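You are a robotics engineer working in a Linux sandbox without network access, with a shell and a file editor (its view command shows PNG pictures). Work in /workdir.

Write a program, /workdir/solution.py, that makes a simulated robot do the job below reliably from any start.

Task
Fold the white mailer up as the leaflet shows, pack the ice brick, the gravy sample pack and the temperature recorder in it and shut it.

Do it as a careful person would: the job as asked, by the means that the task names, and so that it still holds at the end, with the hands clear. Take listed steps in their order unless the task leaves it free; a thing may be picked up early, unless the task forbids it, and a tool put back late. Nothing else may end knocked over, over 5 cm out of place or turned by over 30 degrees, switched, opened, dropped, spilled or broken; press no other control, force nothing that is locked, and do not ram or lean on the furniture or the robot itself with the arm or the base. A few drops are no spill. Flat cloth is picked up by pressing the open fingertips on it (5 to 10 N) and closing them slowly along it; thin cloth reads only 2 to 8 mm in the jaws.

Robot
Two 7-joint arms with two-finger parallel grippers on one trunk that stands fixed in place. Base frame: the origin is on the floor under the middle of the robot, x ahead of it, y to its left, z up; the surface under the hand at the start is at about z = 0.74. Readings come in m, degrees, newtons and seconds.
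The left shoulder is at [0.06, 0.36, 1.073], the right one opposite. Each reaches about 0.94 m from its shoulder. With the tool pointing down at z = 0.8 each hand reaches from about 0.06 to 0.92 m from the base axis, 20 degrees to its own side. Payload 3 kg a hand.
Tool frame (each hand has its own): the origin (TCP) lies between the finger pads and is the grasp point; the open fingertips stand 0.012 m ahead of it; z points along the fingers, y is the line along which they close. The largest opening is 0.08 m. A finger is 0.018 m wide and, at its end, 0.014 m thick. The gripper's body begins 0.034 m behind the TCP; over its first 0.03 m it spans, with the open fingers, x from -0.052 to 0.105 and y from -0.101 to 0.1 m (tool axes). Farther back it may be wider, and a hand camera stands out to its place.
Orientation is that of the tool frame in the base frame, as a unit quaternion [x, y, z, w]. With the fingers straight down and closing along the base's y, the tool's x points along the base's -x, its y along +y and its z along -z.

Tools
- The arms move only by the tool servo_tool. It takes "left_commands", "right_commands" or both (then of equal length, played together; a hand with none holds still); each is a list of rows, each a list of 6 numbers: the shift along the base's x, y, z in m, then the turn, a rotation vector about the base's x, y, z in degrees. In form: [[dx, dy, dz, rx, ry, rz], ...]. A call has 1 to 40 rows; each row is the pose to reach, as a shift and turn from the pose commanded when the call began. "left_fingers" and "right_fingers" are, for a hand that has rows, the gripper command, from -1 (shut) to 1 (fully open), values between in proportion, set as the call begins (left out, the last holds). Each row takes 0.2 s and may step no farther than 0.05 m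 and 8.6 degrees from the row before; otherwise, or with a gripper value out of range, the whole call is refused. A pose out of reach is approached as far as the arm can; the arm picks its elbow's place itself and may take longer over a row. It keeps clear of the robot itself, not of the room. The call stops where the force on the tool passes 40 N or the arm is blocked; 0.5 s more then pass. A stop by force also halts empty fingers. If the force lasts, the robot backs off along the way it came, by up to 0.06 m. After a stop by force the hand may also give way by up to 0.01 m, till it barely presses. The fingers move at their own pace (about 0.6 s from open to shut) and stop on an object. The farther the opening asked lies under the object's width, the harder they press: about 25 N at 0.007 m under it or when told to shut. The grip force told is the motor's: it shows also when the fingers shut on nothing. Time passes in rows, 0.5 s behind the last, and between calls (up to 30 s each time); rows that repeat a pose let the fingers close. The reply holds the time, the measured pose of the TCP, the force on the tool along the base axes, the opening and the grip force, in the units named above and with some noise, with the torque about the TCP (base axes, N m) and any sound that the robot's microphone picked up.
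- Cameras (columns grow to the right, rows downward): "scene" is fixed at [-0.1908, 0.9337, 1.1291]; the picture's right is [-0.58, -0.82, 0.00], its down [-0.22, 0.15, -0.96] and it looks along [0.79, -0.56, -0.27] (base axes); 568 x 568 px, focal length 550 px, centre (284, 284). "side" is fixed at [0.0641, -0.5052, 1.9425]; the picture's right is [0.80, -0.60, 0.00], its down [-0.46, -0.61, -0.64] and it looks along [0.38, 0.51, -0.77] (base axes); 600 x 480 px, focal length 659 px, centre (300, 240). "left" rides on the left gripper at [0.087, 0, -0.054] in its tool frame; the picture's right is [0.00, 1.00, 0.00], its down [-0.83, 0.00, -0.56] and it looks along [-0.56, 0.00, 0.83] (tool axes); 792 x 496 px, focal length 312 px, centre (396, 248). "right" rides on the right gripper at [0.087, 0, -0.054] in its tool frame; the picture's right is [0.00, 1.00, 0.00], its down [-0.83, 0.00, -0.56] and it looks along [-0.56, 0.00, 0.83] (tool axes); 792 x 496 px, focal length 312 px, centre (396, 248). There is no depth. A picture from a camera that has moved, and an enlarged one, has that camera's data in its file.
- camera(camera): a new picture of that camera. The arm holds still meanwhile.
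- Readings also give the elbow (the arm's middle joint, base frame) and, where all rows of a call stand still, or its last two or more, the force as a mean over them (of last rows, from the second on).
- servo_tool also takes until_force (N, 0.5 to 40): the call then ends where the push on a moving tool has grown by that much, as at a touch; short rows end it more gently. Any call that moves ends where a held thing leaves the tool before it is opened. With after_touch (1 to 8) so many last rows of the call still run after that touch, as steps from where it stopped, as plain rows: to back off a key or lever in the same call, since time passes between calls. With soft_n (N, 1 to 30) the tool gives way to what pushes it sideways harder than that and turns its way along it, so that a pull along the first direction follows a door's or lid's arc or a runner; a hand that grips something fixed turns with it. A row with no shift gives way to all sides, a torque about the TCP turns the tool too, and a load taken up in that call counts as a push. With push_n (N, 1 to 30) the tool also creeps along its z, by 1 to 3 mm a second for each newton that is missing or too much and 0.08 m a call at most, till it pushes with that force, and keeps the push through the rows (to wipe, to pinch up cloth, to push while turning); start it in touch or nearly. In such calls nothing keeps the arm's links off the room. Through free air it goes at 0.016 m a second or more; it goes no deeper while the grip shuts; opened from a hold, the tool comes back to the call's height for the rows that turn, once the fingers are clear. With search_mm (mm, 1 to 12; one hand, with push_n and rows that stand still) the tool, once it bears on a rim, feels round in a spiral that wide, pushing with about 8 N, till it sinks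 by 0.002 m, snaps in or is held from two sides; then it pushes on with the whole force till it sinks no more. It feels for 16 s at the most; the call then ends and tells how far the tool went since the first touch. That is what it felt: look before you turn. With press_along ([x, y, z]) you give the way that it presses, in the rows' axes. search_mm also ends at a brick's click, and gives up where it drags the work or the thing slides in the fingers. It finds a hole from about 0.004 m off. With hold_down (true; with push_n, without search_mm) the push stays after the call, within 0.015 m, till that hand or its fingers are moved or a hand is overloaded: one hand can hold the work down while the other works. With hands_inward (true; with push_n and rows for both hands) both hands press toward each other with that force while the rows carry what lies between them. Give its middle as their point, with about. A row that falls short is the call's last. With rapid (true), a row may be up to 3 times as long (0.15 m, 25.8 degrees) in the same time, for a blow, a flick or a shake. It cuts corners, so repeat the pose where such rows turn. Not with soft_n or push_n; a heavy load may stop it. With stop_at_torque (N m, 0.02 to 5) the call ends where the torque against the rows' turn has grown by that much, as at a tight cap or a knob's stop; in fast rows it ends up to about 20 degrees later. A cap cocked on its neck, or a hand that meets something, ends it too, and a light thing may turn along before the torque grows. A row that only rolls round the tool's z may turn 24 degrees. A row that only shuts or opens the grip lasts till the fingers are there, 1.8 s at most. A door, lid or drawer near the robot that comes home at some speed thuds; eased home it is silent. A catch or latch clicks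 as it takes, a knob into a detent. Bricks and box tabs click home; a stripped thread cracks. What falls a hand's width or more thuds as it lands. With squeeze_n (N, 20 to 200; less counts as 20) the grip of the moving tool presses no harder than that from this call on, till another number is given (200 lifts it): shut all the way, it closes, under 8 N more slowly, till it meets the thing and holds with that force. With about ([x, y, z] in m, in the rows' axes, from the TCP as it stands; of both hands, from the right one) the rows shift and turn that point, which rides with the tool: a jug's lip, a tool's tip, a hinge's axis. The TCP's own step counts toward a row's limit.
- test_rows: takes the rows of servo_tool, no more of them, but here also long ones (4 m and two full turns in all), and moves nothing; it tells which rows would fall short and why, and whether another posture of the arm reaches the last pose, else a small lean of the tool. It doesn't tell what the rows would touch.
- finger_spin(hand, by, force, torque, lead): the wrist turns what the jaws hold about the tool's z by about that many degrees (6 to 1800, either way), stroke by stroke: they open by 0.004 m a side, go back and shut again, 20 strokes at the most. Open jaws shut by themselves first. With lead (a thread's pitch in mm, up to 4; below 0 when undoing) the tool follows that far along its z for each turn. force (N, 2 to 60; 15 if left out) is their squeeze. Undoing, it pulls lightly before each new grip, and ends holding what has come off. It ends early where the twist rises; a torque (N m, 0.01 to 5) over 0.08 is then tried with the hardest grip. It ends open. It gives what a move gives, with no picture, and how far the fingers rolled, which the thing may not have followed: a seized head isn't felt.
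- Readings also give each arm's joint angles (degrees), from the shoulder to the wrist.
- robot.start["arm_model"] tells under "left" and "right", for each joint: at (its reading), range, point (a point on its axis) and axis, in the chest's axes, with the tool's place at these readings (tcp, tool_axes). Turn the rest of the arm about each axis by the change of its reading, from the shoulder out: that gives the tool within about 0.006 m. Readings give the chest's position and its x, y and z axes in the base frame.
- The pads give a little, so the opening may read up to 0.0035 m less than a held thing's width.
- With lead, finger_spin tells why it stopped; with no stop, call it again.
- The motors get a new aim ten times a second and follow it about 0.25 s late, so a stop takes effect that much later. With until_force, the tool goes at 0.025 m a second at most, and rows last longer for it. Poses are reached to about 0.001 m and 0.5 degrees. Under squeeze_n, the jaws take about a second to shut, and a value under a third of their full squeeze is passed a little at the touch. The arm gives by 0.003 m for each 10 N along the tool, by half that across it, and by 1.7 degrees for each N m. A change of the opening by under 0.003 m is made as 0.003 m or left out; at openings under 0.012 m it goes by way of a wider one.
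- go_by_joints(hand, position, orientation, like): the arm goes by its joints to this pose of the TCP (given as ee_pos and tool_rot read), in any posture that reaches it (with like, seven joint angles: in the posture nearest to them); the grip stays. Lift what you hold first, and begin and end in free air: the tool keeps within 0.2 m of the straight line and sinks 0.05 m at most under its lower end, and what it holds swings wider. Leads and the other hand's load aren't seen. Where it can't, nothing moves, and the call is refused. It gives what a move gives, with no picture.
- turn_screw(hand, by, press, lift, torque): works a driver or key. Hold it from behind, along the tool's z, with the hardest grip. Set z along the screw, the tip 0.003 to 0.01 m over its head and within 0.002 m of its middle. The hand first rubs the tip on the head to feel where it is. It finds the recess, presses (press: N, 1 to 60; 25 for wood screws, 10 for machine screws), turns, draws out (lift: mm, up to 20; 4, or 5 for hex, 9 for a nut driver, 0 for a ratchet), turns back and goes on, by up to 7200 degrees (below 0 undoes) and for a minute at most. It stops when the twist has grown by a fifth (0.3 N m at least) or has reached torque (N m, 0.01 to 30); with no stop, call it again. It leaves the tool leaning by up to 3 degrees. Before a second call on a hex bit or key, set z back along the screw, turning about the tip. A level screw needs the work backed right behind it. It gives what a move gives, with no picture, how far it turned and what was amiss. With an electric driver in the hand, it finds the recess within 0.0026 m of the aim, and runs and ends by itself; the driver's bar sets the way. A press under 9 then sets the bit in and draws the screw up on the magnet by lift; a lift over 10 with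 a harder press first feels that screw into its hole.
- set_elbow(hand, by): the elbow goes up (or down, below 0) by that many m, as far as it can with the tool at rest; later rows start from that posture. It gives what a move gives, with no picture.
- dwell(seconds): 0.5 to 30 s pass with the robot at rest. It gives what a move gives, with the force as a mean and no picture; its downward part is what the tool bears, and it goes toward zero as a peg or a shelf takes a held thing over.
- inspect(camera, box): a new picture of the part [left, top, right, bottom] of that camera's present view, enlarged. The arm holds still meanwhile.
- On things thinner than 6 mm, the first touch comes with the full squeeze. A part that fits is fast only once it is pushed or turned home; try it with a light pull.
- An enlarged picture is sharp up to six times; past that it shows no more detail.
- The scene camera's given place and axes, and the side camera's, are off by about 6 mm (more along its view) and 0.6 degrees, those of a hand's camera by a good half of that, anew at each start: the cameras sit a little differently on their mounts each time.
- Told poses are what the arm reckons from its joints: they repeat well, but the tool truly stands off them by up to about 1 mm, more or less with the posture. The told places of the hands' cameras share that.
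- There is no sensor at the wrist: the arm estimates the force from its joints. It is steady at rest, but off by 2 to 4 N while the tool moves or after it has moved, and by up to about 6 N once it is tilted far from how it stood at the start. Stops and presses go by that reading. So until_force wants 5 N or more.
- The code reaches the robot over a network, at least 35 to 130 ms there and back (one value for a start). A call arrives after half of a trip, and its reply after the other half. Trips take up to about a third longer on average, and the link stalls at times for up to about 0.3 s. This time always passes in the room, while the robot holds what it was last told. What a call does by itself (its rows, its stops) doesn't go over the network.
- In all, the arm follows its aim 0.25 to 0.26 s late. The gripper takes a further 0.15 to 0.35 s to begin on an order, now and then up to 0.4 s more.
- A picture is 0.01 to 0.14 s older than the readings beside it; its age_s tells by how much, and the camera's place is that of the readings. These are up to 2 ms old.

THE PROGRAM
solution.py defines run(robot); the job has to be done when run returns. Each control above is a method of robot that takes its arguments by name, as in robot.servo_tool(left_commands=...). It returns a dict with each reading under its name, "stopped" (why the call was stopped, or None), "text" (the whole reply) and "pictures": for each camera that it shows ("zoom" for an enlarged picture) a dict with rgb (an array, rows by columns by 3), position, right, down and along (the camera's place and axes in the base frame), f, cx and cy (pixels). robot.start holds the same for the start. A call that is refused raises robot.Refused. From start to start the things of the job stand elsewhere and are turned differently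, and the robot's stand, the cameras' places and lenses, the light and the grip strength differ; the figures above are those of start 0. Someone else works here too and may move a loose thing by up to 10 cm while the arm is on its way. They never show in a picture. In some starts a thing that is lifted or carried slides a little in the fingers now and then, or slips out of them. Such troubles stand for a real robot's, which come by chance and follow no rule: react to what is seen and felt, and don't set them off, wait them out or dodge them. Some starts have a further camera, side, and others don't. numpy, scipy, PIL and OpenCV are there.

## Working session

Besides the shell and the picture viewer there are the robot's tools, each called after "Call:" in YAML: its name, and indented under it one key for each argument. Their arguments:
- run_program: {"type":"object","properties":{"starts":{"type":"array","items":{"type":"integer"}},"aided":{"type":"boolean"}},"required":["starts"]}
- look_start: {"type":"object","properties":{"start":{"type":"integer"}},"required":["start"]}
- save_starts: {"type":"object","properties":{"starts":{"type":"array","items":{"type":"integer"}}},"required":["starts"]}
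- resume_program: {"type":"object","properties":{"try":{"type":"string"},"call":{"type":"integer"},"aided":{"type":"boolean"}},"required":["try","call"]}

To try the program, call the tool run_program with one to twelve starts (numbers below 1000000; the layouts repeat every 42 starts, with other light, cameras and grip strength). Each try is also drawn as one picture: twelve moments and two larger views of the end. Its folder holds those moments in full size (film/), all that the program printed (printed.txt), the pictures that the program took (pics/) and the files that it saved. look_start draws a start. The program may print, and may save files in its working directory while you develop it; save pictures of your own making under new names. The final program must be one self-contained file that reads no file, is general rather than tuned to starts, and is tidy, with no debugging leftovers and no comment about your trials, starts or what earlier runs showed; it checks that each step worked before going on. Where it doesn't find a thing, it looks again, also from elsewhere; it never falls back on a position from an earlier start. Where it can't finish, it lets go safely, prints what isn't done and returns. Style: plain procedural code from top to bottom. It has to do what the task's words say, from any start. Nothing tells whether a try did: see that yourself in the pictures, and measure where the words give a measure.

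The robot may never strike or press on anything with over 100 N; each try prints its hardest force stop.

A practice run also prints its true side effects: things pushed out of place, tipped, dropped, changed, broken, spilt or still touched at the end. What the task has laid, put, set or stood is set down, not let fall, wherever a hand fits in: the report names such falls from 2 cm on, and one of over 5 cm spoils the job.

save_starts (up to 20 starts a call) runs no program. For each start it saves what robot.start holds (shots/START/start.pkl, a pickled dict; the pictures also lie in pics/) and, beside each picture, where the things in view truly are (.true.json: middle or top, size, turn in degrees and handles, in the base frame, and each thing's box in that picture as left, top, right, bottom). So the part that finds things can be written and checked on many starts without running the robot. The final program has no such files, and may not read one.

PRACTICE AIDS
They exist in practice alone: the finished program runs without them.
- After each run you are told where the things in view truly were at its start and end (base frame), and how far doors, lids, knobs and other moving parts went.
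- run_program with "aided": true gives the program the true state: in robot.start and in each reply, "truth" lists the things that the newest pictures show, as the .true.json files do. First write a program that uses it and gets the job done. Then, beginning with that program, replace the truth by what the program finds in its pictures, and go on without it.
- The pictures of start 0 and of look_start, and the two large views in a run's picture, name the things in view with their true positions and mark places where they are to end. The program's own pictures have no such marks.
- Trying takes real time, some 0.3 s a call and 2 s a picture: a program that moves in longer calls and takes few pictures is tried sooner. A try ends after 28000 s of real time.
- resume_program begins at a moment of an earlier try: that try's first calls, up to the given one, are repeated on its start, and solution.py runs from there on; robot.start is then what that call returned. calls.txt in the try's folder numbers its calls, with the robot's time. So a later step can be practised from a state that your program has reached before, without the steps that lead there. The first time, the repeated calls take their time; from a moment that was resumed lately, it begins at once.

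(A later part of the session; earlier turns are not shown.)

Call:
run_program:
  starts: [168,173,176,181,183,184,186,193,170,174,199,205]

```text
start 168: the program ran to its end; ended at 1222 s after 466 calls; force stops 0; side effects: none; picture: runs/111_start168/film.png
truly, at the start (base frame, m): white mailer middle [0.456, 0.249, 0.741], turned -90.0 degrees; ice brick middle [0.724, -0.153, 0.748], turned 23.0 degrees; white mailer inside top [0.46, 0.249, 0.743], turned -90.0 degrees; gravy sample pack middle [0.674, -0.015, 0.748], turned -146.0 degrees; temperature recorder middle [0.45, -0.114, 0.748], turned -122.0 degrees; white mailer back wall middle [0.549, 0.249, 0.741], turned to -0.0 degrees (shut 90.0, open 0.0); white mailer left back ear middle [0.547, 0.37, 0.741], turned to 0.0 degrees (shut 90.0, open 0.0); white mailer lid middle [0.641, 0.249, 0.741], turned to -0.0 degrees (shut 90.0, open 0.0); white mailer left lid wing middle [0.641, 0.362, 0.741], turned to 0.0 degrees (shut 90.0, open 0.0); white mailer right inner wall middle [0.457, 0.041, 0.741], turned to 0.0 degrees (shut 90.0, open 0.0); white mailer left outer wall middle [0.455, 0.382, 0.741], turned to -0.0 degrees (shut 90.0, open 0.0); white mailer right back ear middle [0.548, 0.128, 0.741], turned to 0.0 degrees (shut 90.0, open 0.0); white mailer left wall top middle [0.455, 0.42, 0.741], turned to 0.0 degrees (shut 90.0, open 0.0); white mailer right lid wing middle [0.642, 0.137, 0.741], turned to 0.0 degrees (shut 90.0, open 0.0); white mailer right wall top middle [0.456, 0.078, 0.741], turned to 0.0 degrees (shut 90.0, open 0.0); white mailer tuck flap middle [0.729, 0.25, 0.741], turned to -0.0 degrees (shut 90.0, open 0.0)
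truly, at the end (base frame, m): white mailer middle [0.554, 0.083, 0.741], turned -92.0 degrees; ice brick middle [0.557, 0.113, 0.751], turned 1.0 degrees; white mailer inside top [0.558, 0.083, 0.743], turned -92.0 degrees; gravy sample pack middle [0.555, 0.058, 0.751], turned 178.0 degrees; temperature recorder middle [0.556, 0.086, 0.768], turned 178.0 degrees; white mailer left wall top middle [0.557, 0.179, 0.811], turned to 89.2 degrees (shut 90.0, open 0.0); white mailer left front ear middle [0.524, 0.18, 0.775], turned to 89.5 degrees (shut 90.0, open 0.0); white mailer left outer wall middle [0.557, 0.182, 0.776], turned to 89.6 degrees (shut 90.0, open 0.0); white mailer left lid wing middle [0.558, 0.17, 0.782], turned to 91.9 degrees (shut 90.0, open 0.0); white mailer left inner wall middle [0.557, 0.175, 0.777], turned to 90.2 degrees (shut 90.0, open 0.0); white mailer left back ear middle [0.589, 0.178, 0.774], turned to 89.5 degrees (shut 90.0, open 0.0); white mailer lid middle [0.554, 0.083, 0.808], turned to 91.3 degrees (shut 90.0, open 0.0); white mailer front wall middle [0.494, 0.085, 0.776], turned to 89.3 degrees (shut 90.0, open 0.0); white mailer tuck flap middle [0.497, 0.085, 0.775], turned to 88.3 degrees (shut 90.0, open 0.0)
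truly, parts that move: white mailer back wall turns from 90 (shut) to 0 (open) degrees: -0 at the start, -0 to 155 on the way, 91 at the end; white mailer left back ear turns from 90 (shut) to 0 (open) degrees: 0 at the start, -54.8 to 139.5 on the way, 89.5 at the end; white mailer lid turns from 90 (shut) to 0 (open) degrees: -0 at the start, -0.8 to 91.3 on the way, 91.3 at the end; white mailer left lid wing turns from 90 (shut) to 0 (open) degrees: 0 at the start, 0 to 154.8 on the way, 91.9 at the end; white mailer right inner wall turns from 90 (shut) to 0 (open) degrees: 0 at the start, 0 to 107 on the way, 90.4 at the end; white mailer left outer wall turns from 90 (shut) to 0 (open) degrees: -0 at the start, -0.7 to 90.4 on the way, 89.6 at the end; white mailer right back ear turns from 90 (shut) to 0 (open) degrees: 0 at the start, -54.8 to 128.7 on the way, 89.5 at the end; white mailer left wall top turns from 90 (shut) to 0 (open) degrees: 0 at the start, -0.5 to 99.6 on the way, 89.2 at the end
The mailer is folded, packed and shut.

start 173: the program ran to its end; ended at 1214 s after 486 calls; force stops 0; side effects: none; picture: runs/111_start173/film.png
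truly, at the start (base frame, m): white mailer middle [0.47, 0.168, 0.741], turned -79.0 degrees; ice brick middle [0.391, -0.245, 0.748], turned 51.0 degrees; white mailer inside top [0.474, 0.169, 0.743], turned -79.0 degrees; gravy sample pack middle [0.512, -0.143, 0.748], turned 165.0 degrees; temperature recorder middle [0.649, -0.169, 0.748], turned 138.0 degrees; white mailer back wall middle [0.562, 0.186, 0.741], turned to -0.0 degrees (shut 90.0, open 0.0); white mailer right back ear middle [0.584, 0.067, 0.741], turned to 0.0 degrees (shut 90.0, open 0.0); white mailer right outer wall middle [0.496, 0.038, 0.741], turned to -0.0 degrees (shut 90.0, open 0.0); white mailer lid middle [0.653, 0.204, 0.741], turned to -0.0 degrees (shut 90.0, open 0.0); white mailer left back ear middle [0.538, 0.305, 0.741], turned to 0.0 degrees (shut 90.0, open 0.0); white mailer front wall middle [0.379, 0.15, 0.741], turned to 0.0 degrees (shut 90.0, open 0.0); white mailer left outer wall middle [0.445, 0.299, 0.741], turned to -0.0 degrees (shut 90.0, open 0.0); white mailer right wall top middle [0.503, 0.0, 0.741], turned to 0.0 degrees (shut 90.0, open 0.0); white mailer right lid wing middle [0.674, 0.093, 0.741], turned to 0.0 degrees (shut 90.0, open 0.0); white mailer right front ear middle [0.403, 0.031, 0.741], turned to -0.0 degrees (shut 90.0, open 0.0); white mailer left lid wing middle [0.631, 0.314, 0.741], turned to 0.0 degrees (shut 90.0, open 0.0)
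truly, at the end (base frame, m): white mailer middle [0.542, 0.081, 0.741], turned -91.0 degrees; ice brick middle [0.545, 0.108, 0.751], turned 1.0 degrees; white mailer inside top [0.546, 0.081, 0.743], turned -91.0 degrees; gravy sample pack middle [0.543, 0.054, 0.751], turned 179.0 degrees; temperature recorder middle [0.545, 0.081, 0.768], turned 179.0 degrees; white mailer left wall top middle [0.544, 0.177, 0.811], turned to 88.4 degrees (shut 90.0, open 0.0); white mailer left front ear middle [0.511, 0.177, 0.775], turned to 89.5 degrees (shut 90.0, open 0.0); white mailer left outer wall middle [0.544, 0.18, 0.776], turned to 89.6 degrees (shut 90.0, open 0.0); white mailer left inner wall middle [0.544, 0.173, 0.777], turned to 91.0 degrees (shut 90.0, open 0.0); white mailer left lid wing middle [0.545, 0.166, 0.783], turned to 95.3 degrees (shut 90.0, open 0.0); white mailer left back ear middle [0.576, 0.176, 0.774], turned to 89.5 degrees (shut 90.0, open 0.0); white mailer lid middle [0.542, 0.081, 0.808], turned to 91.5 degrees (shut 90.0, open 0.0); white mailer front wall middle [0.482, 0.083, 0.776], turned to 89.4 degrees (shut 90.0, open 0.0); white mailer tuck flap middle [0.485, 0.083, 0.775], turned to 88.1 degrees (shut 90.0, open 0.0); white mailer back wall middle [0.6, 0.08, 0.776], turned to 90.8 degrees (shut 90.0, open 0.0)
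truly, parts that move: white mailer back wall turns from 90 (shut) to 0 (open) degrees: -0 at the start, -0 to 154.4 on the way, 90.8 at the end; white mailer right back ear turns from 90 (shut) to 0 (open) degrees: 0 at the start, -52.6 to 128.7 on the way, 89.5 at the end; white mailer right outer wall turns from 90 (shut) to 0 (open) degrees: -0 at the start, -3.1 to 90.4 on the way, 89.6 at the end; white mailer lid turns from 90 (shut) to 0 (open) degrees: -0 at the start, -1.8 to 91.5 on the way, 91.5 at the end; white mailer left back ear turns from 90 (shut) to 0 (open) degrees: 0 at the start, -52.6 to 135.2 on the way, 89.5 at the end; white mailer front wall turns from 90 (shut) to 0 (open) degrees: 0 at the start, 0 to 107.5 on the way, 89.4 at the end; white mailer left outer wall turns from 90 (shut) to 0 (open) degrees: -0 at the start, -0.5 to 90.4 on the way, 89.6 at the end; white mailer right wall top turns from 90 (shut) to 0 (open) degrees: 0 at the start, 0 to 99.5 on the way, 87.6 at the end
The mailer is folded, packed and shut.

start 176: the program ran to its end; ended at 1213 s after 465 calls; force stops 0; side effects: none; picture: runs/111_start176/film.png
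truly, at the start (base frame, m): white mailer middle [0.508, 0.188, 0.741], turned -62.0 degrees; ice brick middle [0.442, -0.203, 0.748], turned -98.0 degrees; white mailer inside top [0.512, 0.19, 0.743], turned -62.0 degrees; gravy sample pack middle [0.568, -0.113, 0.748], turned 99.0 degrees; temperature recorder middle [0.416, -0.053, 0.748], turned 66.0 degrees; white mailer left outer wall middle [0.445, 0.305, 0.741], turned to -0.0 degrees (shut 90.0, open 0.0); white mailer left back ear middle [0.532, 0.338, 0.741], turned to 0.0 degrees (shut 90.0, open 0.0); white mailer left wall top middle [0.427, 0.338, 0.741], turned to 0.0 degrees (shut 90.0, open 0.0); white mailer right inner wall middle [0.608, 0.005, 0.741], turned to 0.0 degrees (shut 90.0, open 0.0); white mailer back wall middle [0.591, 0.232, 0.741], turned to -0.0 degrees (shut 90.0, open 0.0); white mailer left front ear middle [0.37, 0.25, 0.741], turned to -0.0 degrees (shut 90.0, open 0.0); white mailer left inner wall middle [0.409, 0.371, 0.741], turned to 0.0 degrees (shut 90.0, open 0.0); white mailer front wall middle [0.426, 0.143, 0.741], turned to 0.0 degrees (shut 90.0, open 0.0); white mailer right wall top middle [0.59, 0.037, 0.741], turned to 0.0 degrees (shut 90.0, open 0.0); white mailer right front ear middle [0.485, 0.037, 0.741], turned to -0.0 degrees (shut 90.0, open 0.0); white mailer left lid wing middle [0.618, 0.375, 0.741], turned to 0.0 degrees (shut 90.0, open 0.0)
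truly, at the end (base frame, m): white mailer middle [0.551, 0.082, 0.741], turned -89.0 degrees; ice brick middle [0.553, 0.111, 0.751], turned -179.0 degrees; white mailer inside top [0.555, 0.082, 0.743], turned -89.0 degrees; gravy sample pack middle [0.554, 0.055, 0.751], turned 1.0 degrees; temperature recorder middle [0.554, 0.083, 0.768], turned 1.0 degrees; white mailer left wall top middle [0.55, 0.178, 0.811], turned to 88.2 degrees (shut 90.0, open 0.0); white mailer left front ear middle [0.517, 0.177, 0.775], turned to 89.5 degrees (shut 90.0, open 0.0); white mailer left outer wall middle [0.55, 0.181, 0.776], turned to 89.6 degrees (shut 90.0, open 0.0); white mailer left inner wall middle [0.55, 0.174, 0.777], turned to 91.2 degrees (shut 90.0, open 0.0); white mailer left lid wing middle [0.552, 0.168, 0.783], turned to 93.1 degrees (shut 90.0, open 0.0); white mailer left back ear middle [0.582, 0.178, 0.774], turned to 89.5 degrees (shut 90.0, open 0.0); white mailer lid middle [0.552, 0.082, 0.808], turned to 91.3 degrees (shut 90.0, open 0.0); white mailer front wall middle [0.492, 0.082, 0.776], turned to 89.4 degrees (shut 90.0, open 0.0); white mailer tuck flap middle [0.495, 0.082, 0.775], turned to 88.3 degrees (shut 90.0, open 0.0)
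truly, parts that move: white mailer left outer wall turns from 90 (shut) to 0 (open) degrees: -0 at the start, -0.8 to 90.4 on the way, 89.6 at the end; white mailer left back ear turns from 90 (shut) to 0 (open) degrees: 0 at the start, -55.2 to 138.7 on the way, 89.5 at the end; white mailer left wall top turns from 90 (shut) to 0 (open) degrees: 0 at the start, -0.5 to 99.7 on the way, 88.2 at the end; white mailer right inner wall turns from 90 (shut) to 0 (open) degrees: 0 at the start, -0.1 to 109.6 on the way, 91.5 at the end; white mailer back wall turns from 90 (shut) to 0 (open) degrees: -0 at the start, -0.1 to 155.1 on the way, 91 at the end; white mailer left front ear turns from 90 (shut) to 0 (open) degrees: -0 at the start, -0 to 148.6 on the way, 89.5 at the end; white mailer left inner wall turns from 90 (shut) to 0 (open) degrees: 0 at the start, 0 to 110.1 on the way, 91.2 at the end; white mailer front wall turns from 90 (shut) to 0 (open) degrees: 0 at the start, 0 to 107.9 on the way, 89.4 at the end
The mailer is folded, packed and shut.

start 181: the program ran to its end; ended at 1247 s after 488 calls; force stops 0; side effects: none; picture: runs/111_start181/film.png
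truly, at the start (base frame, m): white mailer middle [0.509, 0.205, 0.741], turned -91.0 degrees; ice brick middle [0.441, -0.219, 0.748], turned 154.0 degrees; white mailer inside top [0.513, 0.205, 0.743], turned -91.0 degrees; gravy sample pack middle [0.604, -0.243, 0.748], turned 106.0 degrees; temperature recorder middle [0.697, -0.028, 0.748], turned -155.0 degrees; white mailer back wall middle [0.603, 0.203, 0.741], turned to -0.0 degrees (shut 90.0, open 0.0); white mailer left back ear middle [0.604, 0.324, 0.741], turned to 0.0 degrees (shut 90.0, open 0.0); white mailer left lid wing middle [0.697, 0.314, 0.741], turned to 0.0 degrees (shut 90.0, open 0.0); white mailer lid middle [0.695, 0.201, 0.741], turned to -0.0 degrees (shut 90.0, open 0.0); white mailer left outer wall middle [0.512, 0.338, 0.741], turned to -0.0 degrees (shut 90.0, open 0.0); white mailer left wall top middle [0.512, 0.376, 0.741], turned to 0.0 degrees (shut 90.0, open 0.0); white mailer right inner wall middle [0.505, -0.003, 0.741], turned to 0.0 degrees (shut 90.0, open 0.0); white mailer tuck flap middle [0.783, 0.2, 0.741], turned to -0.0 degrees (shut 90.0, open 0.0); white mailer right back ear middle [0.599, 0.082, 0.741], turned to 0.0 degrees (shut 90.0, open 0.0); white mailer left inner wall middle [0.513, 0.413, 0.741], turned to 0.0 degrees (shut 90.0, open 0.0); white mailer right lid wing middle [0.693, 0.088, 0.741], turned to 0.0 degrees (shut 90.0, open 0.0)
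truly, at the end (base frame, m): white mailer middle [0.551, 0.083, 0.741], turned -90.0 degrees; ice brick middle [0.553, 0.112, 0.751], turned -180.0 degrees; white mailer inside top [0.555, 0.083, 0.743], turned -90.0 degrees; gravy sample pack middle [0.553, 0.057, 0.751], turned 0.0 degrees; temperature recorder middle [0.554, 0.085, 0.768], turned 179.0 degrees; white mailer left wall top middle [0.55, 0.178, 0.811], turned to 88.8 degrees (shut 90.0, open 0.0); white mailer left front ear middle [0.517, 0.178, 0.775], turned to 89.5 degrees (shut 90.0, open 0.0); white mailer left outer wall middle [0.55, 0.182, 0.776], turned to 89.6 degrees (shut 90.0, open 0.0); white mailer left lid wing middle [0.552, 0.169, 0.782], turned to 92.7 degrees (shut 90.0, open 0.0); white mailer left inner wall middle [0.55, 0.174, 0.777], turned to 90.6 degrees (shut 90.0, open 0.0); white mailer left back ear middle [0.582, 0.178, 0.774], turned to 89.5 degrees (shut 90.0, open 0.0); white mailer lid middle [0.551, 0.083, 0.808], turned to 91.4 degrees (shut 90.0, open 0.0); white mailer front wall middle [0.491, 0.083, 0.776], turned to 89.4 degrees (shut 90.0, open 0.0); white mailer tuck flap middle [0.494, 0.083, 0.775], turned to 88.2 degrees (shut 90.0, open 0.0); white mailer back wall middle [0.609, 0.083, 0.776], turned to 90.9 degrees (shut 90.0, open 0.0)
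truly, parts that move: white mailer back wall turns from 90 (shut) to 0 (open) degrees: -0 at the start, -0 to 155 on the way, 90.9 at the end; white mailer left back ear turns from 90 (shut) to 0 (open) degrees: 0 at the start, -54.7 to 136 on the way, 89.5 at the end; white mailer left lid wing turns from 90 (shut) to 0 (open) degrees: 0 at the start, 0 to 155.9 on the way, 92.7 at the end; white mailer lid turns from 90 (shut) to 0 (open) degrees: -0 at the start, -1.5 to 91.4 on the way, 91.4 at the end; white mailer left outer wall turns from 90 (shut) to 0 (open) degrees: -0 at the start, -0.8 to 90.4 on the way, 89.6 at the end; white mailer left wall top turns from 90 (shut) to 0 (open) degrees: 0 at the start, -0.5 to 99.6 on the way, 88.8 at the end; white mailer right inner wall turns from 90 (shut) to 0 (open) degrees: 0 at the start, 0 to 110 on the way, 93 at the end; white mailer tuck flap turns from 90 (shut) to 0 (open) degrees: -0 at the start, -0 to 111.7 on the way, 88.2 at the end
Setback: the gravy sample pack is not in the fingers
The mailer is folded, packed and shut.

start 183: the program ran to its end; ended at 1191 s after 460 calls; force stops 1, the hardest at 42 N; side effects: none; picture: runs/111_start183/film.png
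truly, at the start (base frame, m): white mailer middle [0.535, 0.204, 0.741], turned -102.0 degrees; ice brick middle [0.819, -0.145, 0.748], turned -64.0 degrees; white mailer inside top [0.539, 0.203, 0.743], turned -102.0 degrees; gravy sample pack middle [0.634, -0.21, 0.748], turned -178.0 degrees; temperature recorder middle [0.493, -0.129, 0.748], turned -150.0 degrees; white mailer left outer wall middle [0.563, 0.334, 0.741], turned to -0.0 degrees (shut 90.0, open 0.0); white mailer left wall top middle [0.571, 0.371, 0.741], turned to 0.0 degrees (shut 90.0, open 0.0); white mailer left inner wall middle [0.578, 0.407, 0.741], turned to 0.0 degrees (shut 90.0, open 0.0); white mailer left back ear middle [0.651, 0.304, 0.741], turned to 0.0 degrees (shut 90.0, open 0.0); white mailer left front ear middle [0.47, 0.342, 0.741], turned to -0.0 degrees (shut 90.0, open 0.0); white mailer back wall middle [0.627, 0.185, 0.741], turned to -0.0 degrees (shut 90.0, open 0.0); white mailer front wall middle [0.444, 0.223, 0.741], turned to 0.0 degrees (shut 90.0, open 0.0); white mailer left lid wing middle [0.74, 0.276, 0.741], turned to 0.0 degrees (shut 90.0, open 0.0); white mailer lid middle [0.717, 0.166, 0.741], turned to -0.0 degrees (shut 90.0, open 0.0); white mailer right outer wall middle [0.508, 0.074, 0.741], turned to -0.0 degrees (shut 90.0, open 0.0); white mailer right back ear middle [0.601, 0.066, 0.741], turned to 0.0 degrees (shut 90.0, open 0.0)
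truly, at the end (base frame, m): white mailer middle [0.55, 0.081, 0.741], turned -90.0 degrees; ice brick middle [0.552, 0.11, 0.751], turned -180.0 degrees; white mailer inside top [0.554, 0.081, 0.743], turned -90.0 degrees; gravy sample pack middle [0.552, 0.054, 0.751], turned -177.0 degrees; temperature recorder middle [0.571, 0.056, 0.768], turned 0.0 degrees; white mailer left wall top middle [0.55, 0.176, 0.811], turned to 89.1 degrees (shut 90.0, open 0.0); white mailer left front ear middle [0.517, 0.176, 0.775], turned to 89.5 degrees (shut 90.0, open 0.0); white mailer left outer wall middle [0.55, 0.179, 0.776], turned to 89.6 degrees (shut 90.0, open 0.0); white mailer left inner wall middle [0.55, 0.172, 0.777], turned to 90.3 degrees (shut 90.0, open 0.0); white mailer left lid wing middle [0.551, 0.166, 0.783], turned to 93.7 degrees (shut 90.0, open 0.0); white mailer left back ear middle [0.582, 0.176, 0.774], turned to 89.5 degrees (shut 90.0, open 0.0); white mailer lid middle [0.55, 0.081, 0.808], turned to 91.4 degrees (shut 90.0, open 0.0); white mailer front wall middle [0.491, 0.081, 0.776], turned to 89.4 degrees (shut 90.0, open 0.0); white mailer tuck flap middle [0.494, 0.081, 0.775], turned to 88.2 degrees (shut 90.0, open 0.0)
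truly, parts that move: white mailer left outer wall turns from 90 (shut) to 0 (open) degrees: -0 at the start, -0.7 to 90.4 on the way, 89.6 at the end; white mailer left wall top turns from 90 (shut) to 0 (open) degrees: 0 at the start, -0.4 to 99.7 on the way, 89.1 at the end; white mailer left inner wall turns from 90 (shut) to 0 (open) degrees: 0 at the start, 0 to 105.7 on the way, 90.3 at the end; white mailer left back ear turns from 90 (shut) to 0 (open) degrees: 0 at the start, -53.9 to 139 on the way, 89.5 at the end; white mailer left front ear turns from 90 (shut) to 0 (open) degrees: -0 at the start, -0 to 145.5 on the way, 89.5 at the end; white mailer back wall turns from 90 (shut) to 0 (open) degrees: -0 at the start, -0 to 154.7 on the way, 90.9 at the end; white mailer front wall turns from 90 (shut) to 0 (open) degrees: 0 at the start, 0 to 108.9 on the way, 89.4 at the end; white mailer left lid wing turns from 90 (shut) to 0 (open) degrees: 0 at the start, 0 to 157.6 on the way, 93.7 at the end
Setback: stopped in row 15 (right hand): the force on the tool passed its limit at 42 N (the readings are from after the stop); the commanded pose is now the measured one
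The mailer is folded, packed and shut.

start 184: the program ran to its end; ended at 1197 s after 474 calls; force stops 0; side effects: none; picture: runs/111_start184/film.png
truly, at the start (base frame, m): white mailer middle [0.473, 0.165, 0.741], turned -113.0 degrees; ice brick middle [0.36, -0.176, 0.748], turned -118.0 degrees; white mailer inside top [0.477, 0.163, 0.743], turned -113.0 degrees; gravy sample pack middle [0.526, -0.186, 0.748], turned 18.0 degrees; temperature recorder middle [0.501, -0.056, 0.748], turned 27.0 degrees; white mailer left back ear middle [0.606, 0.239, 0.741], turned to 0.0 degrees (shut 90.0, open 0.0); white mailer left outer wall middle [0.526, 0.287, 0.741], turned to -0.0 degrees (shut 90.0, open 0.0); white mailer left wall top middle [0.541, 0.321, 0.741], turned to 0.0 degrees (shut 90.0, open 0.0); white mailer back wall middle [0.559, 0.127, 0.741], turned to -0.0 degrees (shut 90.0, open 0.0); white mailer left inner wall middle [0.556, 0.356, 0.741], turned to 0.0 degrees (shut 90.0, open 0.0); white mailer left lid wing middle [0.688, 0.194, 0.741], turned to 0.0 degrees (shut 90.0, open 0.0); white mailer left front ear middle [0.437, 0.313, 0.741], turned to -0.0 degrees (shut 90.0, open 0.0); white mailer lid middle [0.643, 0.091, 0.741], turned to -0.0 degrees (shut 90.0, open 0.0); white mailer front wall middle [0.388, 0.202, 0.741], turned to 0.0 degrees (shut 90.0, open 0.0); white mailer right back ear middle [0.509, 0.017, 0.741], turned to 0.0 degrees (shut 90.0, open 0.0); white mailer right outer wall middle [0.42, 0.043, 0.741], turned to -0.0 degrees (shut 90.0, open 0.0)
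truly, at the end (base frame, m): white mailer middle [0.532, 0.083, 0.741], turned -90.0 degrees; ice brick middle [0.534, 0.112, 0.751], turned 180.0 degrees; white mailer inside top [0.536, 0.083, 0.743], turned -90.0 degrees; gravy sample pack middle [0.534, 0.057, 0.751], turned -1.0 degrees; temperature recorder middle [0.534, 0.085, 0.768], turned 0.0 degrees; white mailer left wall top middle [0.532, 0.178, 0.811], turned to 88.8 degrees (shut 90.0, open 0.0); white mailer left front ear middle [0.499, 0.178, 0.775], turned to 89.5 degrees (shut 90.0, open 0.0); white mailer left outer wall middle [0.532, 0.181, 0.776], turned to 89.6 degrees (shut 90.0, open 0.0); white mailer left lid wing middle [0.533, 0.168, 0.783], turned to 93.0 degrees (shut 90.0, open 0.0); white mailer left inner wall middle [0.532, 0.174, 0.777], turned to 90.6 degrees (shut 90.0, open 0.0); white mailer left back ear middle [0.564, 0.178, 0.774], turned to 89.5 degrees (shut 90.0, open 0.0); white mailer lid middle [0.532, 0.083, 0.808], turned to 91.2 degrees (shut 90.0, open 0.0); white mailer front wall middle [0.472, 0.083, 0.776], turned to 89.3 degrees (shut 90.0, open 0.0); white mailer tuck flap middle [0.475, 0.083, 0.775], turned to 88.4 degrees (shut 90.0, open 0.0); white mailer back wall middle [0.59, 0.082, 0.776], turned to 91.1 degrees (shut 90.0, open 0.0)
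truly, parts that move: white mailer left back ear turns from 90 (shut) to 0 (open) degrees: 0 at the start, -54.5 to 139.4 on the way, 89.5 at the end; white mailer left outer wall turns from 90 (shut) to 0 (open) degrees: -0 at the start, -0.7 to 90.4 on the way, 89.6 at the end; white mailer left wall top turns from 90 (shut) to 0 (open) degrees: 0 at the start, -0.4 to 99.5 on the way, 88.8 at the end; white mailer back wall turns from 90 (shut) to 0 (open) degrees: -0 at the start, -0 to 154.9 on the way, 91.1 at the end; white mailer left inner wall turns from 90 (shut) to 0 (open) degrees: 0 at the start, 0 to 106.8 on the way, 90.6 at the end; white mailer left lid wing turns from 90 (shut) to 0 (open) degrees: 0 at the start, 0 to 156.1 on the way, 93 at the end; white mailer left front ear turns from 90 (shut) to 0 (open) degrees: -0 at the start, -0 to 146.1 on the way, 89.5 at the end; white mailer lid turns from 90 (shut) to 0 (open) degrees: -0 at the start, -1.6 to 91.3 on the way, 91.2 at the end
The mailer is folded, packed and shut.

start 186: the program ran to its end; ended at 1302 s after 517 calls; force stops 0; side effects: none; picture: runs/111_start186/film.png
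truly, at the start (base frame, m): white mailer middle [0.48, 0.222, 0.741], turned -74.0 degrees; ice brick middle [0.464, -0.1, 0.748], turned -51.0 degrees; white mailer inside top [0.483, 0.223, 0.743], turned -74.0 degrees; gravy sample pack middle [0.716, -0.084, 0.748], turned 43.0 degrees; temperature recorder middle [0.583, -0.294, 0.748], turned 127.0 degrees; white mailer back wall middle [0.57, 0.248, 0.741], turned to -0.0 degrees (shut 90.0, open 0.0); white mailer right back ear middle [0.602, 0.131, 0.741], turned to 0.0 degrees (shut 90.0, open 0.0); white mailer lid middle [0.658, 0.274, 0.741], turned to -0.0 degrees (shut 90.0, open 0.0); white mailer right outer wall middle [0.517, 0.094, 0.741], turned to -0.0 degrees (shut 90.0, open 0.0); white mailer left back ear middle [0.534, 0.364, 0.741], turned to 0.0 degrees (shut 90.0, open 0.0); white mailer right lid wing middle [0.689, 0.166, 0.741], turned to 0.0 degrees (shut 90.0, open 0.0); white mailer front wall middle [0.39, 0.196, 0.741], turned to 0.0 degrees (shut 90.0, open 0.0); white mailer right wall top middle [0.527, 0.058, 0.741], turned to 0.0 degrees (shut 90.0, open 0.0); white mailer left outer wall middle [0.442, 0.35, 0.741], turned to -0.0 degrees (shut 90.0, open 0.0); white mailer left lid wing middle [0.626, 0.382, 0.741], turned to 0.0 degrees (shut 90.0, open 0.0); white mailer right front ear middle [0.425, 0.08, 0.741], turned to -0.0 degrees (shut 90.0, open 0.0)
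truly, at the end (base frame, m): white mailer middle [0.547, 0.082, 0.741], turned -91.0 degrees; ice brick middle [0.55, 0.111, 0.751], turned 1.0 degrees; white mailer inside top [0.551, 0.082, 0.743], turned -91.0 degrees; gravy sample pack middle [0.549, 0.056, 0.751], turned -1.0 degrees; temperature recorder middle [0.549, 0.083, 0.768], turned 178.0 degrees; white mailer left wall top middle [0.55, 0.178, 0.811], turned to 86.0 degrees (shut 90.0, open 0.0); white mailer left front ear middle [0.517, 0.178, 0.775], turned to 89.5 degrees (shut 90.0, open 0.0); white mailer left outer wall middle [0.55, 0.181, 0.776], turned to 89.6 degrees (shut 90.0, open 0.0); white mailer left lid wing middle [0.551, 0.168, 0.782], turned to 92.1 degrees (shut 90.0, open 0.0); white mailer left inner wall middle [0.55, 0.174, 0.777], turned to 93.4 degrees (shut 90.0, open 0.0); white mailer left back ear middle [0.582, 0.177, 0.774], turned to 89.5 degrees (shut 90.0, open 0.0); white mailer lid middle [0.548, 0.082, 0.808], turned to 91.3 degrees (shut 90.0, open 0.0); white mailer front wall middle [0.488, 0.084, 0.776], turned to 89.4 degrees (shut 90.0, open 0.0); white mailer tuck flap middle [0.491, 0.084, 0.775], turned to 88.3 degrees (shut 90.0, open 0.0)
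truly, parts that move: white mailer back wall turns from 90 (shut) to 0 (open) degrees: -0 at the start, -0 to 155.3 on the way, 91 at the end; white mailer right back ear turns from 90 (shut) to 0 (open) degrees: 0 at the start, -55.7 to 130.8 on the way, 89.5 at the end; white mailer lid turns from 90 (shut) to 0 (open) degrees: -0 at the start, -1.5 to 91.3 on the way, 91.3 at the end; white mailer right outer wall turns from 90 (shut) to 0 (open) degrees: -0 at the start, -3.8 to 90.4 on the way, 89.6 at the end; white mailer left back ear turns from 90 (shut) to 0 (open) degrees: 0 at the start, -55.7 to 135.1 on the way, 89.5 at the end; white mailer right lid wing turns from 90 (shut) to 0 (open) degrees: 0 at the start, 0 to 155.3 on the way, 92.6 at the end; white mailer front wall turns from 90 (shut) to 0 (open) degrees: 0 at the start, 0 to 108.6 on the way, 89.4 at the end; white mailer right wall top turns from 90 (shut) to 0 (open) degrees: 0 at the start, 0 to 99.4 on the way, 86.6 at the end
Setback: stopped in row 3 (right hand): the held thing left the tool; the commanded pose is now the measured one
Setback: stopped in row 7 (right hand): the held thing left the tool; the commanded pose is now the measured one
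Setback: stopped in row 7 (right hand): the held thing left the tool; the commanded pose is now the measured one
The mailer is folded, packed and shut.

start 193: the program ran to its end; ended at 1195 s after 465 calls; force stops 0; side effects: none; picture: runs/111_start193/film.png
truly, at the start (base frame, m): white mailer middle [0.515, 0.158, 0.741], turned -90.0 degrees; ice brick middle [0.478, -0.156, 0.748], turned 168.0 degrees; white mailer inside top [0.519, 0.158, 0.743], turned -90.0 degrees; gravy sample pack middle [0.645, -0.054, 0.748], turned -18.0 degrees; temperature recorder middle [0.563, -0.3, 0.748], turned 179.0 degrees; white mailer left outer wall middle [0.516, 0.291, 0.741], turned to -0.0 degrees (shut 90.0, open 0.0); white mailer left front ear middle [0.424, 0.28, 0.741], turned to -0.0 degrees (shut 90.0, open 0.0); white mailer left wall top middle [0.516, 0.329, 0.741], turned to 0.0 degrees (shut 90.0, open 0.0); white mailer front wall middle [0.422, 0.159, 0.741], turned to 0.0 degrees (shut 90.0, open 0.0); white mailer left inner wall middle [0.516, 0.367, 0.741], turned to 0.0 degrees (shut 90.0, open 0.0); white mailer left back ear middle [0.608, 0.279, 0.741], turned to 0.0 degrees (shut 90.0, open 0.0); white mailer back wall middle [0.609, 0.158, 0.741], turned to -0.0 degrees (shut 90.0, open 0.0); white mailer right inner wall middle [0.514, -0.05, 0.741], turned to 0.0 degrees (shut 90.0, open 0.0); white mailer right front ear middle [0.422, 0.038, 0.741], turned to -0.0 degrees (shut 90.0, open 0.0); white mailer right outer wall middle [0.514, 0.025, 0.741], turned to -0.0 degrees (shut 90.0, open 0.0); white mailer left lid wing middle [0.701, 0.27, 0.741], turned to 0.0 degrees (shut 90.0, open 0.0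)
truly, at the end (base frame, m): white mailer middle [0.551, 0.082, 0.741], turned -90.0 degrees; ice brick middle [0.554, 0.11, 0.751], turned -180.0 degrees; white mailer inside top [0.555, 0.082, 0.743], turned -90.0 degrees; gravy sample pack middle [0.555, 0.054, 0.751], turned 0.0 degrees; temperature recorder middle [0.555, 0.081, 0.768], turned -179.0 degrees; white mailer left wall top middle [0.551, 0.177, 0.811], turned to 88.9 degrees (shut 90.0, open 0.0); white mailer left front ear middle [0.518, 0.177, 0.775], turned to 89.5 degrees (shut 90.0, open 0.0); white mailer left outer wall middle [0.551, 0.18, 0.776], turned to 89.6 degrees (shut 90.0, open 0.0); white mailer left lid wing middle [0.553, 0.167, 0.782], turned to 92.7 degrees (shut 90.0, open 0.0); white mailer left inner wall middle [0.551, 0.173, 0.777], turned to 90.5 degrees (shut 90.0, open 0.0); white mailer left back ear middle [0.583, 0.177, 0.774], turned to 89.5 degrees (shut 90.0, open 0.0); white mailer lid middle [0.552, 0.082, 0.808], turned to 91.4 degrees (shut 90.0, open 0.0); white mailer front wall middle [0.492, 0.081, 0.776], turned to 89.4 degrees (shut 90.0, open 0.0); white mailer tuck flap middle [0.495, 0.081, 0.775], turned to 88.2 degrees (shut 90.0, open 0.0)
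truly, parts that move: white mailer left outer wall turns from 90 (shut) to 0 (open) degrees: -0 at the start, -0.7 to 90.4 on the way, 89.6 at the end; white mailer left front ear turns from 90 (shut) to 0 (open) degrees: -0 at the start, -0 to 147.6 on the way, 89.5 at the end; white mailer left wall top turns from 90 (shut) to 0 (open) degrees: 0 at the start, -0.5 to 99.7 on the way, 88.9 at the end; white mailer front wall turns from 90 (shut) to 0 (open) degrees: 0 at the start, 0 to 108.3 on the way, 89.4 at the end; white mailer left inner wall turns from 90 (shut) to 0 (open) degrees: 0 at the start, 0 to 106.9 on the way, 90.5 at the end; white mailer left back ear turns from 90 (shut) to 0 (open) degrees: 0 at the start, -54.3 to 138.1 on the way, 89.5 at the end; white mailer back wall turns from 90 (shut) to 0 (open) degrees: -0 at the start, -0 to 154.9 on the way, 90.9 at the end; white mailer right inner wall turns from 90 (shut) to 0 (open) degrees: 0 at the start, 0 to 107.5 on the way, 90.7 at the end
The mailer is folded, packed and shut.

start 170: the program ran to its end; ended at 1216 s after 463 calls; force stops 0; side effects: none; picture: runs/111_start170/film.png
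truly, at the start (base frame, m): white mailer middle [0.548, 0.176, 0.741], turned -122.0 degrees; ice brick middle [0.575, -0.138, 0.748], turned 76.0 degrees; white mailer inside top [0.551, 0.174, 0.743], turned -122.0 degrees; gravy sample pack middle [0.445, -0.204, 0.748], turned 70.0 degrees; temperature recorder middle [0.67, -0.254, 0.748], turned -46.0 degrees; white mailer front wall middle [0.469, 0.225, 0.741], turned to 0.0 degrees (shut 90.0, open 0.0); white mailer left front ear middle [0.533, 0.327, 0.741], turned to -0.0 degrees (shut 90.0, open 0.0); white mailer left outer wall middle [0.618, 0.289, 0.741], turned to -0.0 degrees (shut 90.0, open 0.0); white mailer right front ear middle [0.406, 0.121, 0.741], turned to -0.0 degrees (shut 90.0, open 0.0); white mailer left wall top middle [0.637, 0.321, 0.741], turned to 0.0 degrees (shut 90.0, open 0.0); white mailer back wall middle [0.628, 0.127, 0.741], turned to -0.0 degrees (shut 90.0, open 0.0); white mailer right outer wall middle [0.478, 0.063, 0.741], turned to -0.0 degrees (shut 90.0, open 0.0); white mailer left back ear middle [0.69, 0.231, 0.741], turned to 0.0 degrees (shut 90.0, open 0.0); white mailer left inner wall middle [0.657, 0.353, 0.741], turned to 0.0 degrees (shut 90.0, open 0.0); white mailer right wall top middle [0.459, 0.03, 0.741], turned to 0.0 degrees (shut 90.0, open 0.0); white mailer right back ear middle [0.563, 0.024, 0.741], turned to 0.0 degrees (shut 90.0, open 0.0)
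truly, at the end (base frame, m): white mailer middle [0.555, 0.082, 0.741], turned -92.0 degrees; ice brick middle [0.558, 0.109, 0.751], turned 1.0 degrees; white mailer inside top [0.559, 0.082, 0.743], turned -92.0 degrees; gravy sample pack middle [0.556, 0.053, 0.751], turned -1.0 degrees; temperature recorder middle [0.558, 0.081, 0.768], turned -1.0 degrees; white mailer left wall top middle [0.557, 0.177, 0.811], turned to 89.1 degrees (shut 90.0, open 0.0); white mailer left front ear middle [0.524, 0.178, 0.775], turned to 89.5 degrees (shut 90.0, open 0.0); white mailer left outer wall middle [0.557, 0.18, 0.776], turned to 89.6 degrees (shut 90.0, open 0.0); white mailer left inner wall middle [0.557, 0.173, 0.777], turned to 90.3 degrees (shut 90.0, open 0.0); white mailer left lid wing middle [0.558, 0.167, 0.783], turned to 94.0 degrees (shut 90.0, open 0.0); white mailer left back ear middle [0.589, 0.176, 0.774], turned to 89.5 degrees (shut 90.0, open 0.0); white mailer lid middle [0.555, 0.082, 0.808], turned to 91.4 degrees (shut 90.0, open 0.0); white mailer front wall middle [0.495, 0.084, 0.776], turned to 89.4 degrees (shut 90.0, open 0.0); white mailer tuck flap middle [0.498, 0.083, 0.775], turned to 88.3 degrees (shut 90.0, open 0.0)
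truly, parts that move: white mailer front wall turns from 90 (shut) to 0 (open) degrees: 0 at the start, 0 to 108.3 on the way, 89.4 at the end; white mailer left front ear turns from 90 (shut) to 0 (open) degrees: -0 at the start, -0 to 148.4 on the way, 89.5 at the end; white mailer left outer wall turns from 90 (shut) to 0 (open) degrees: -0 at the start, -0.8 to 90.4 on the way, 89.6 at the end; white mailer right front ear turns from 90 (shut) to 0 (open) degrees: -0 at the start, -0 to 143.6 on the way, 89.5 at the end; white mailer left wall top turns from 90 (shut) to 0 (open) degrees: 0 at the start, -0.5 to 99.7 on the way, 89.1 at the end; white mailer back wall turns from 90 (shut) to 0 (open) degrees: -0 at the start, -0 to 154.9 on the way, 90.9 at the end; white mailer right outer wall turns from 90 (shut) to 0 (open) degrees: -0 at the start, -3.4 to 90.4 on the way, 89.6 at the end; white mailer left back ear turns from 90 (shut) to 0 (open) degrees: 0 at the start, -54.3 to 138.8 on the way, 89.5 at the end
The mailer is folded, packed and shut.

start 174: the program ran to its end; ended at 1166 s after 452 calls; force stops 1, the hardest at 40 N; side effects: none; picture: runs/111_start174/film.png
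truly, at the start (base frame, m): white mailer middle [0.548, 0.261, 0.741], turned -130.0 degrees; ice brick middle [0.489, -0.002, 0.748], turned 37.0 degrees; white mailer inside top [0.551, 0.258, 0.743], turned -130.0 degrees; gravy sample pack middle [0.466, -0.153, 0.748], turned 33.0 degrees; temperature recorder middle [0.707, -0.08, 0.748], turned 12.0 degrees; white mailer left front ear middle [0.556, 0.413, 0.741], turned to -0.0 degrees (shut 90.0, open 0.0); white mailer left outer wall middle [0.633, 0.363, 0.741], turned to -0.0 degrees (shut 90.0, open 0.0); white mailer left wall top middle [0.658, 0.391, 0.741], turned to 0.0 degrees (shut 90.0, open 0.0); white mailer left inner wall middle [0.682, 0.42, 0.741], turned to 0.0 degrees (shut 90.0, open 0.0); white mailer front wall middle [0.476, 0.321, 0.741], turned to 0.0 degrees (shut 90.0, open 0.0); white mailer left back ear middle [0.696, 0.294, 0.741], turned to 0.0 degrees (shut 90.0, open 0.0); white mailer back wall middle [0.619, 0.201, 0.741], turned to -0.0 degrees (shut 90.0, open 0.0); white mailer right lid wing middle [0.617, 0.055, 0.741], turned to 0.0 degrees (shut 90.0, open 0.0); white mailer right front ear middle [0.399, 0.228, 0.741], turned to -0.0 degrees (shut 90.0, open 0.0); white mailer left lid wing middle [0.762, 0.227, 0.741], turned to 0.0 degrees (shut 90.0, open 0.0); white mailer right outer wall middle [0.462, 0.159, 0.741], turned to -0.0 degrees (shut 90.0, open 0.0)
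truly, at the end (base frame, m): white mailer middle [0.543, 0.083, 0.741], turned -91.0 degrees; ice brick middle [0.546, 0.112, 0.751], turned 0.0 degrees; white mailer inside top [0.547, 0.083, 0.743], turned -91.0 degrees; gravy sample pack middle [0.544, 0.057, 0.751], turned -1.0 degrees; temperature recorder middle [0.545, 0.086, 0.768], turned -1.0 degrees; white mailer left wall top middle [0.545, 0.178, 0.811], turned to 88.7 degrees (shut 90.0, open 0.0); white mailer left front ear middle [0.512, 0.179, 0.775], turned to 89.5 degrees (shut 90.0, open 0.0); white mailer left outer wall middle [0.545, 0.182, 0.776], turned to 89.6 degrees (shut 90.0, open 0.0); white mailer left inner wall middle [0.545, 0.174, 0.777], turned to 90.7 degrees (shut 90.0, open 0.0); white mailer left lid wing middle [0.546, 0.168, 0.783], turned to 93.4 degrees (shut 90.0, open 0.0); white mailer left back ear middle [0.577, 0.177, 0.774], turned to 89.5 degrees (shut 90.0, open 0.0); white mailer lid middle [0.543, 0.083, 0.808], turned to 91.4 degrees (shut 90.0, open 0.0); white mailer front wall middle [0.483, 0.084, 0.776], turned to 89.4 degrees (shut 90.0, open 0.0); white mailer tuck flap middle [0.486, 0.084, 0.775], turned to 88.2 degrees (shut 90.0, open 0.0); white mailer back wall middle [0.601, 0.082, 0.776], turned to 90.9 degrees (shut 90.0, open 0.0)
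truly, parts that move: white mailer left front ear turns from 90 (shut) to 0 (open) degrees: -0 at the start, -0 to 145.5 on the way, 89.5 at the end; white mailer left outer wall turns from 90 (shut) to 0 (open) degrees: -0 at the start, -0.8 to 90.4 on the way, 89.6 at the end; white mailer left wall top turns from 90 (shut) to 0 (open) degrees: 0 at the start, -0.5 to 99.7 on the way, 88.7 at the end; white mailer left inner wall turns from 90 (shut) to 0 (open) degrees: 0 at the start, 0 to 109.7 on the way, 90.7 at the end; white mailer front wall turns from 90 (shut) to 0 (open) degrees: 0 at the start, 0 to 109.8 on the way, 89.4 at the end; white mailer left back ear turns from 90 (shut) to 0 (open) degrees: 0 at the start, -56.3 to 138.3 on the way, 89.5 at the end; white mailer back wall turns from 90 (shut) to 0 (open) degrees: -0 at the start, -0 to 155.5 on the way, 90.9 at the end; white mailer right lid wing turns from 90 (shut) to 0 (open) degrees: 0 at the start, -0.2 to 157.5 on the way, 93.5 at the end
The mailer is folded, packed and shut.

start 199: the program ran to its end; ended at 1172 s after 444 calls; force stops 0; side effects: none; picture: runs/111_start199/film.png
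truly, at the start (base frame, m): white mailer middle [0.508, 0.097, 0.741], turned -98.0 degrees; ice brick middle [0.511, -0.283, 0.748], turned 71.0 degrees; white mailer inside top [0.512, 0.097, 0.743], turned -98.0 degrees; gravy sample pack middle [0.623, -0.141, 0.748], turned 111.0 degrees; temperature recorder middle [0.695, -0.317, 0.748], turned 165.0 degrees; white mailer left lid wing middle [0.708, 0.183, 0.741], turned to 0.0 degrees (shut 90.0, open 0.0); white mailer left back ear middle [0.617, 0.204, 0.741], turned to 0.0 degrees (shut 90.0, open 0.0); white mailer lid middle [0.692, 0.071, 0.741], turned to -0.0 degrees (shut 90.0, open 0.0); white mailer back wall middle [0.601, 0.084, 0.741], turned to -0.0 degrees (shut 90.0, open 0.0); white mailer right inner wall middle [0.479, -0.109, 0.741], turned to 0.0 degrees (shut 90.0, open 0.0); white mailer left outer wall middle [0.527, 0.229, 0.741], turned to -0.0 degrees (shut 90.0, open 0.0); white mailer left wall top middle [0.532, 0.267, 0.741], turned to 0.0 degrees (shut 90.0, open 0.0); white mailer tuck flap middle [0.779, 0.059, 0.741], turned to -0.0 degrees (shut 90.0, open 0.0); white mailer left inner wall middle [0.538, 0.303, 0.741], turned to 0.0 degrees (shut 90.0, open 0.0); white mailer right wall top middle [0.484, -0.072, 0.741], turned to 0.0 degrees (shut 90.0, open 0.0); white mailer right lid wing middle [0.676, -0.041, 0.741], turned to 0.0 degrees (shut 90.0, open 0.0)
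truly, at the end (base frame, m): white mailer middle [0.557, 0.084, 0.741], turned -91.0 degrees; ice brick middle [0.56, 0.11, 0.751], turned 0.0 degrees; white mailer inside top [0.561, 0.084, 0.743], turned -91.0 degrees; gravy sample pack middle [0.559, 0.057, 0.751], turned 0.0 degrees; temperature recorder middle [0.561, 0.085, 0.768], turned 179.0 degrees; white mailer left wall top middle [0.559, 0.179, 0.811], turned to 88.4 degrees (shut 90.0, open 0.0); white mailer left front ear middle [0.526, 0.18, 0.775], turned to 89.5 degrees (shut 90.0, open 0.0); white mailer left outer wall middle [0.559, 0.182, 0.776], turned to 89.6 degrees (shut 90.0, open 0.0); white mailer left lid wing middle [0.56, 0.17, 0.782], turned to 92.0 degrees (shut 90.0, open 0.0); white mailer left inner wall middle [0.559, 0.175, 0.777], turned to 91.0 degrees (shut 90.0, open 0.0); white mailer left back ear middle [0.591, 0.178, 0.774], turned to 89.5 degrees (shut 90.0, open 0.0); white mailer lid middle [0.558, 0.084, 0.808], turned to 91.3 degrees (shut 90.0, open 0.0); white mailer front wall middle [0.498, 0.085, 0.776], turned to 89.3 degrees (shut 90.0, open 0.0); white mailer tuck flap middle [0.501, 0.085, 0.775], turned to 88.3 degrees (shut 90.0, open 0.0)
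truly, parts that move: white mailer left lid wing turns from 90 (shut) to 0 (open) degrees: 0 at the start, 0 to 155.2 on the way, 92 at the end; white mailer left back ear turns from 90 (shut) to 0 (open) degrees: 0 at the start, -54.8 to 138.3 on the way, 89.5 at the end; white mailer lid turns from 90 (shut) to 0 (open) degrees: -0 at the start, -1 to 91.3 on the way, 91.3 at the end; white mailer back wall turns from 90 (shut) to 0 (open) degrees: -0 at the start, -0 to 155 on the way, 91 at the end; white mailer right inner wall turns from 90 (shut) to 0 (open) degrees: 0 at the start, 0 to 110.1 on the way, 92.6 at the end; white mailer left outer wall turns from 90 (shut) to 0 (open) degrees: -0 at the start, -0.8 to 90.4 on the way, 89.6 at the end; white mailer left wall top turns from 90 (shut) to 0 (open) degrees: 0 at the start, -0.5 to 99.7 on the way, 88.4 at the end; white mailer tuck flap turns from 90 (shut) to 0 (open) degrees: -0 at the start, -0 to 112.6 on the way, 88.3 at the end
The mailer is folded, packed and shut.

start 205: the program ran to its end; ended at 1135 s after 426 calls; force stops 0; side effects: none; picture: runs/111_start205/film.png
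truly, at the start (base frame, m): white mailer middle [0.542, -0.035, 0.741], turned 5.0 degrees; ice brick middle [0.421, -0.3, 0.748], turned -110.0 degrees; white mailer inside top [0.542, -0.031, 0.743], turned 5.0 degrees; gravy sample pack middle [0.565, -0.318, 0.748], turned 141.0 degrees; temperature recorder middle [0.668, -0.231, 0.748], turned 173.0 degrees; white mailer left back ear middle [0.413, 0.046, 0.741], turned to 0.0 degrees (shut 90.0, open 0.0); white mailer left lid wing middle [0.413, 0.14, 0.741], turned to 0.0 degrees (shut 90.0, open 0.0); white mailer left outer wall middle [0.41, -0.047, 0.741], turned to -0.0 degrees (shut 90.0, open 0.0); white mailer left wall top middle [0.372, -0.05, 0.741], turned to -0.0 degrees (shut 90.0, open 0.0); white mailer left inner wall middle [0.335, -0.054, 0.741], turned to -0.0 degrees (shut 90.0, open 0.0); white mailer back wall middle [0.534, 0.058, 0.741], turned to -0.0 degrees (shut 90.0, open 0.0); white mailer lid middle [0.526, 0.149, 0.741], turned to -0.0 degrees (shut 90.0, open 0.0); white mailer left front ear middle [0.43, -0.138, 0.741], turned to -0.0 degrees (shut 90.0, open 0.0); white mailer tuck flap middle [0.518, 0.237, 0.741], turned to -0.0 degrees (shut 90.0, open 0.0); white mailer front wall middle [0.55, -0.128, 0.741], turned to 0.0 degrees (shut 90.0, open 0.0); white mailer right back ear middle [0.655, 0.067, 0.741], turned to 0.0 degrees (shut 90.0, open 0.0)
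truly, at the end (base frame, m): white mailer middle [0.552, 0.083, 0.741], turned -90.0 degrees; ice brick middle [0.553, 0.113, 0.751], turned -179.0 degrees; white mailer inside top [0.556, 0.083, 0.743], turned -90.0 degrees; gravy sample pack middle [0.555, 0.055, 0.751], turned -180.0 degrees; temperature recorder middle [0.556, 0.085, 0.768], turned 180.0 degrees; white mailer left wall top middle [0.551, 0.178, 0.811], turned to 88.9 degrees (shut 90.0, open 0.0); white mailer left front ear middle [0.518, 0.178, 0.775], turned to 89.5 degrees (shut 90.0, open 0.0); white mailer left outer wall middle [0.551, 0.182, 0.776], turned to 89.6 degrees (shut 90.0, open 0.0); white mailer left lid wing middle [0.553, 0.171, 0.782], turned to 89.2 degrees (shut 90.0, open 0.0); white mailer left inner wall middle [0.551, 0.175, 0.777], turned to 90.5 degrees (shut 90.0, open 0.0); white mailer left back ear middle [0.583, 0.178, 0.774], turned to 89.5 degrees (shut 90.0, open 0.0); white mailer lid middle [0.552, 0.083, 0.808], turned to 91.3 degrees (shut 90.0, open 0.0); white mailer front wall middle [0.492, 0.083, 0.776], turned to 89.4 degrees (shut 90.0, open 0.0); white mailer tuck flap middle [0.495, 0.083, 0.775], turned to 88.3 degrees (shut 90.0, open 0.0); white mailer back wall middle [0.61, 0.083, 0.776], turned to 91.0 degrees (shut 90.0, open 0.0)
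truly, parts that move: white mailer left back ear turns from 90 (shut) to 0 (open) degrees: 0 at the start, -56 to 137.6 on the way, 89.5 at the end; white mailer left lid wing turns from 90 (shut) to 0 (open) degrees: 0 at the start, 0 to 156 on the way, 89.2 at the end; white mailer left outer wall turns from 90 (shut) to 0 (open) degrees: -0 at the start, -0.6 to 90.4 on the way, 89.6 at the end; white mailer left wall top turns from 90 (shut) to 0 (open) degrees: -0 at the start, -0.4 to 99.6 on the way, 88.9 at the end; white mailer left inner wall turns from 90 (shut) to 0 (open) degrees: -0 at the start, -0 to 106.4 on the way, 90.5 at the end; white mailer back wall turns from 90 (shut) to 0 (open) degrees: -0 at the start, -0 to 155.4 on the way, 91 at the end; white mailer lid turns from 90 (shut) to 0 (open) degrees: -0 at the start, -1.4 to 91.4 on the way, 91.3 at the end; white mailer left front ear turns from 90 (shut) to 0 (open) degrees: -0 at the start, -0 to 146.4 on the way, 89.5 at the end
The mailer is folded, packed and shut.
```

```bash
cd /workdir; cmp solution.py dev/sol_111.py && echo same; ls runs/111_start183 runs/111_start183/film; python3 - <<'EOF'
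from PIL import Image
im=Image.open('runs/111_start183/film.png'); print(im.size)
EOF
grep -n -i "limit\|stopped\|left the tool" runs/111_start174/calls.txt runs/111_start183/calls.txt runs/111_start186/calls.txt | head -20; head -5 runs/111_start174/calls.txt
```

```text
same
runs/111_start183:
calls.txt
film
film.png
pics
printed.txt
solution.py

runs/111_start183/film:
00_0s.png
01_46s.png
02_83s.png
03_122s.png
04_181s.png
05_253s.png
06_406s.png
07_581s.png
08_762s.png
09_892s.png
10_1049s.png
11_1191s.png
(1280, 1000)
1 3.2 s servo_tool
2 3.3 s camera
3 13.1 s servo_tool
4 13.1 s camera
5 16.6 s servo_tool
```

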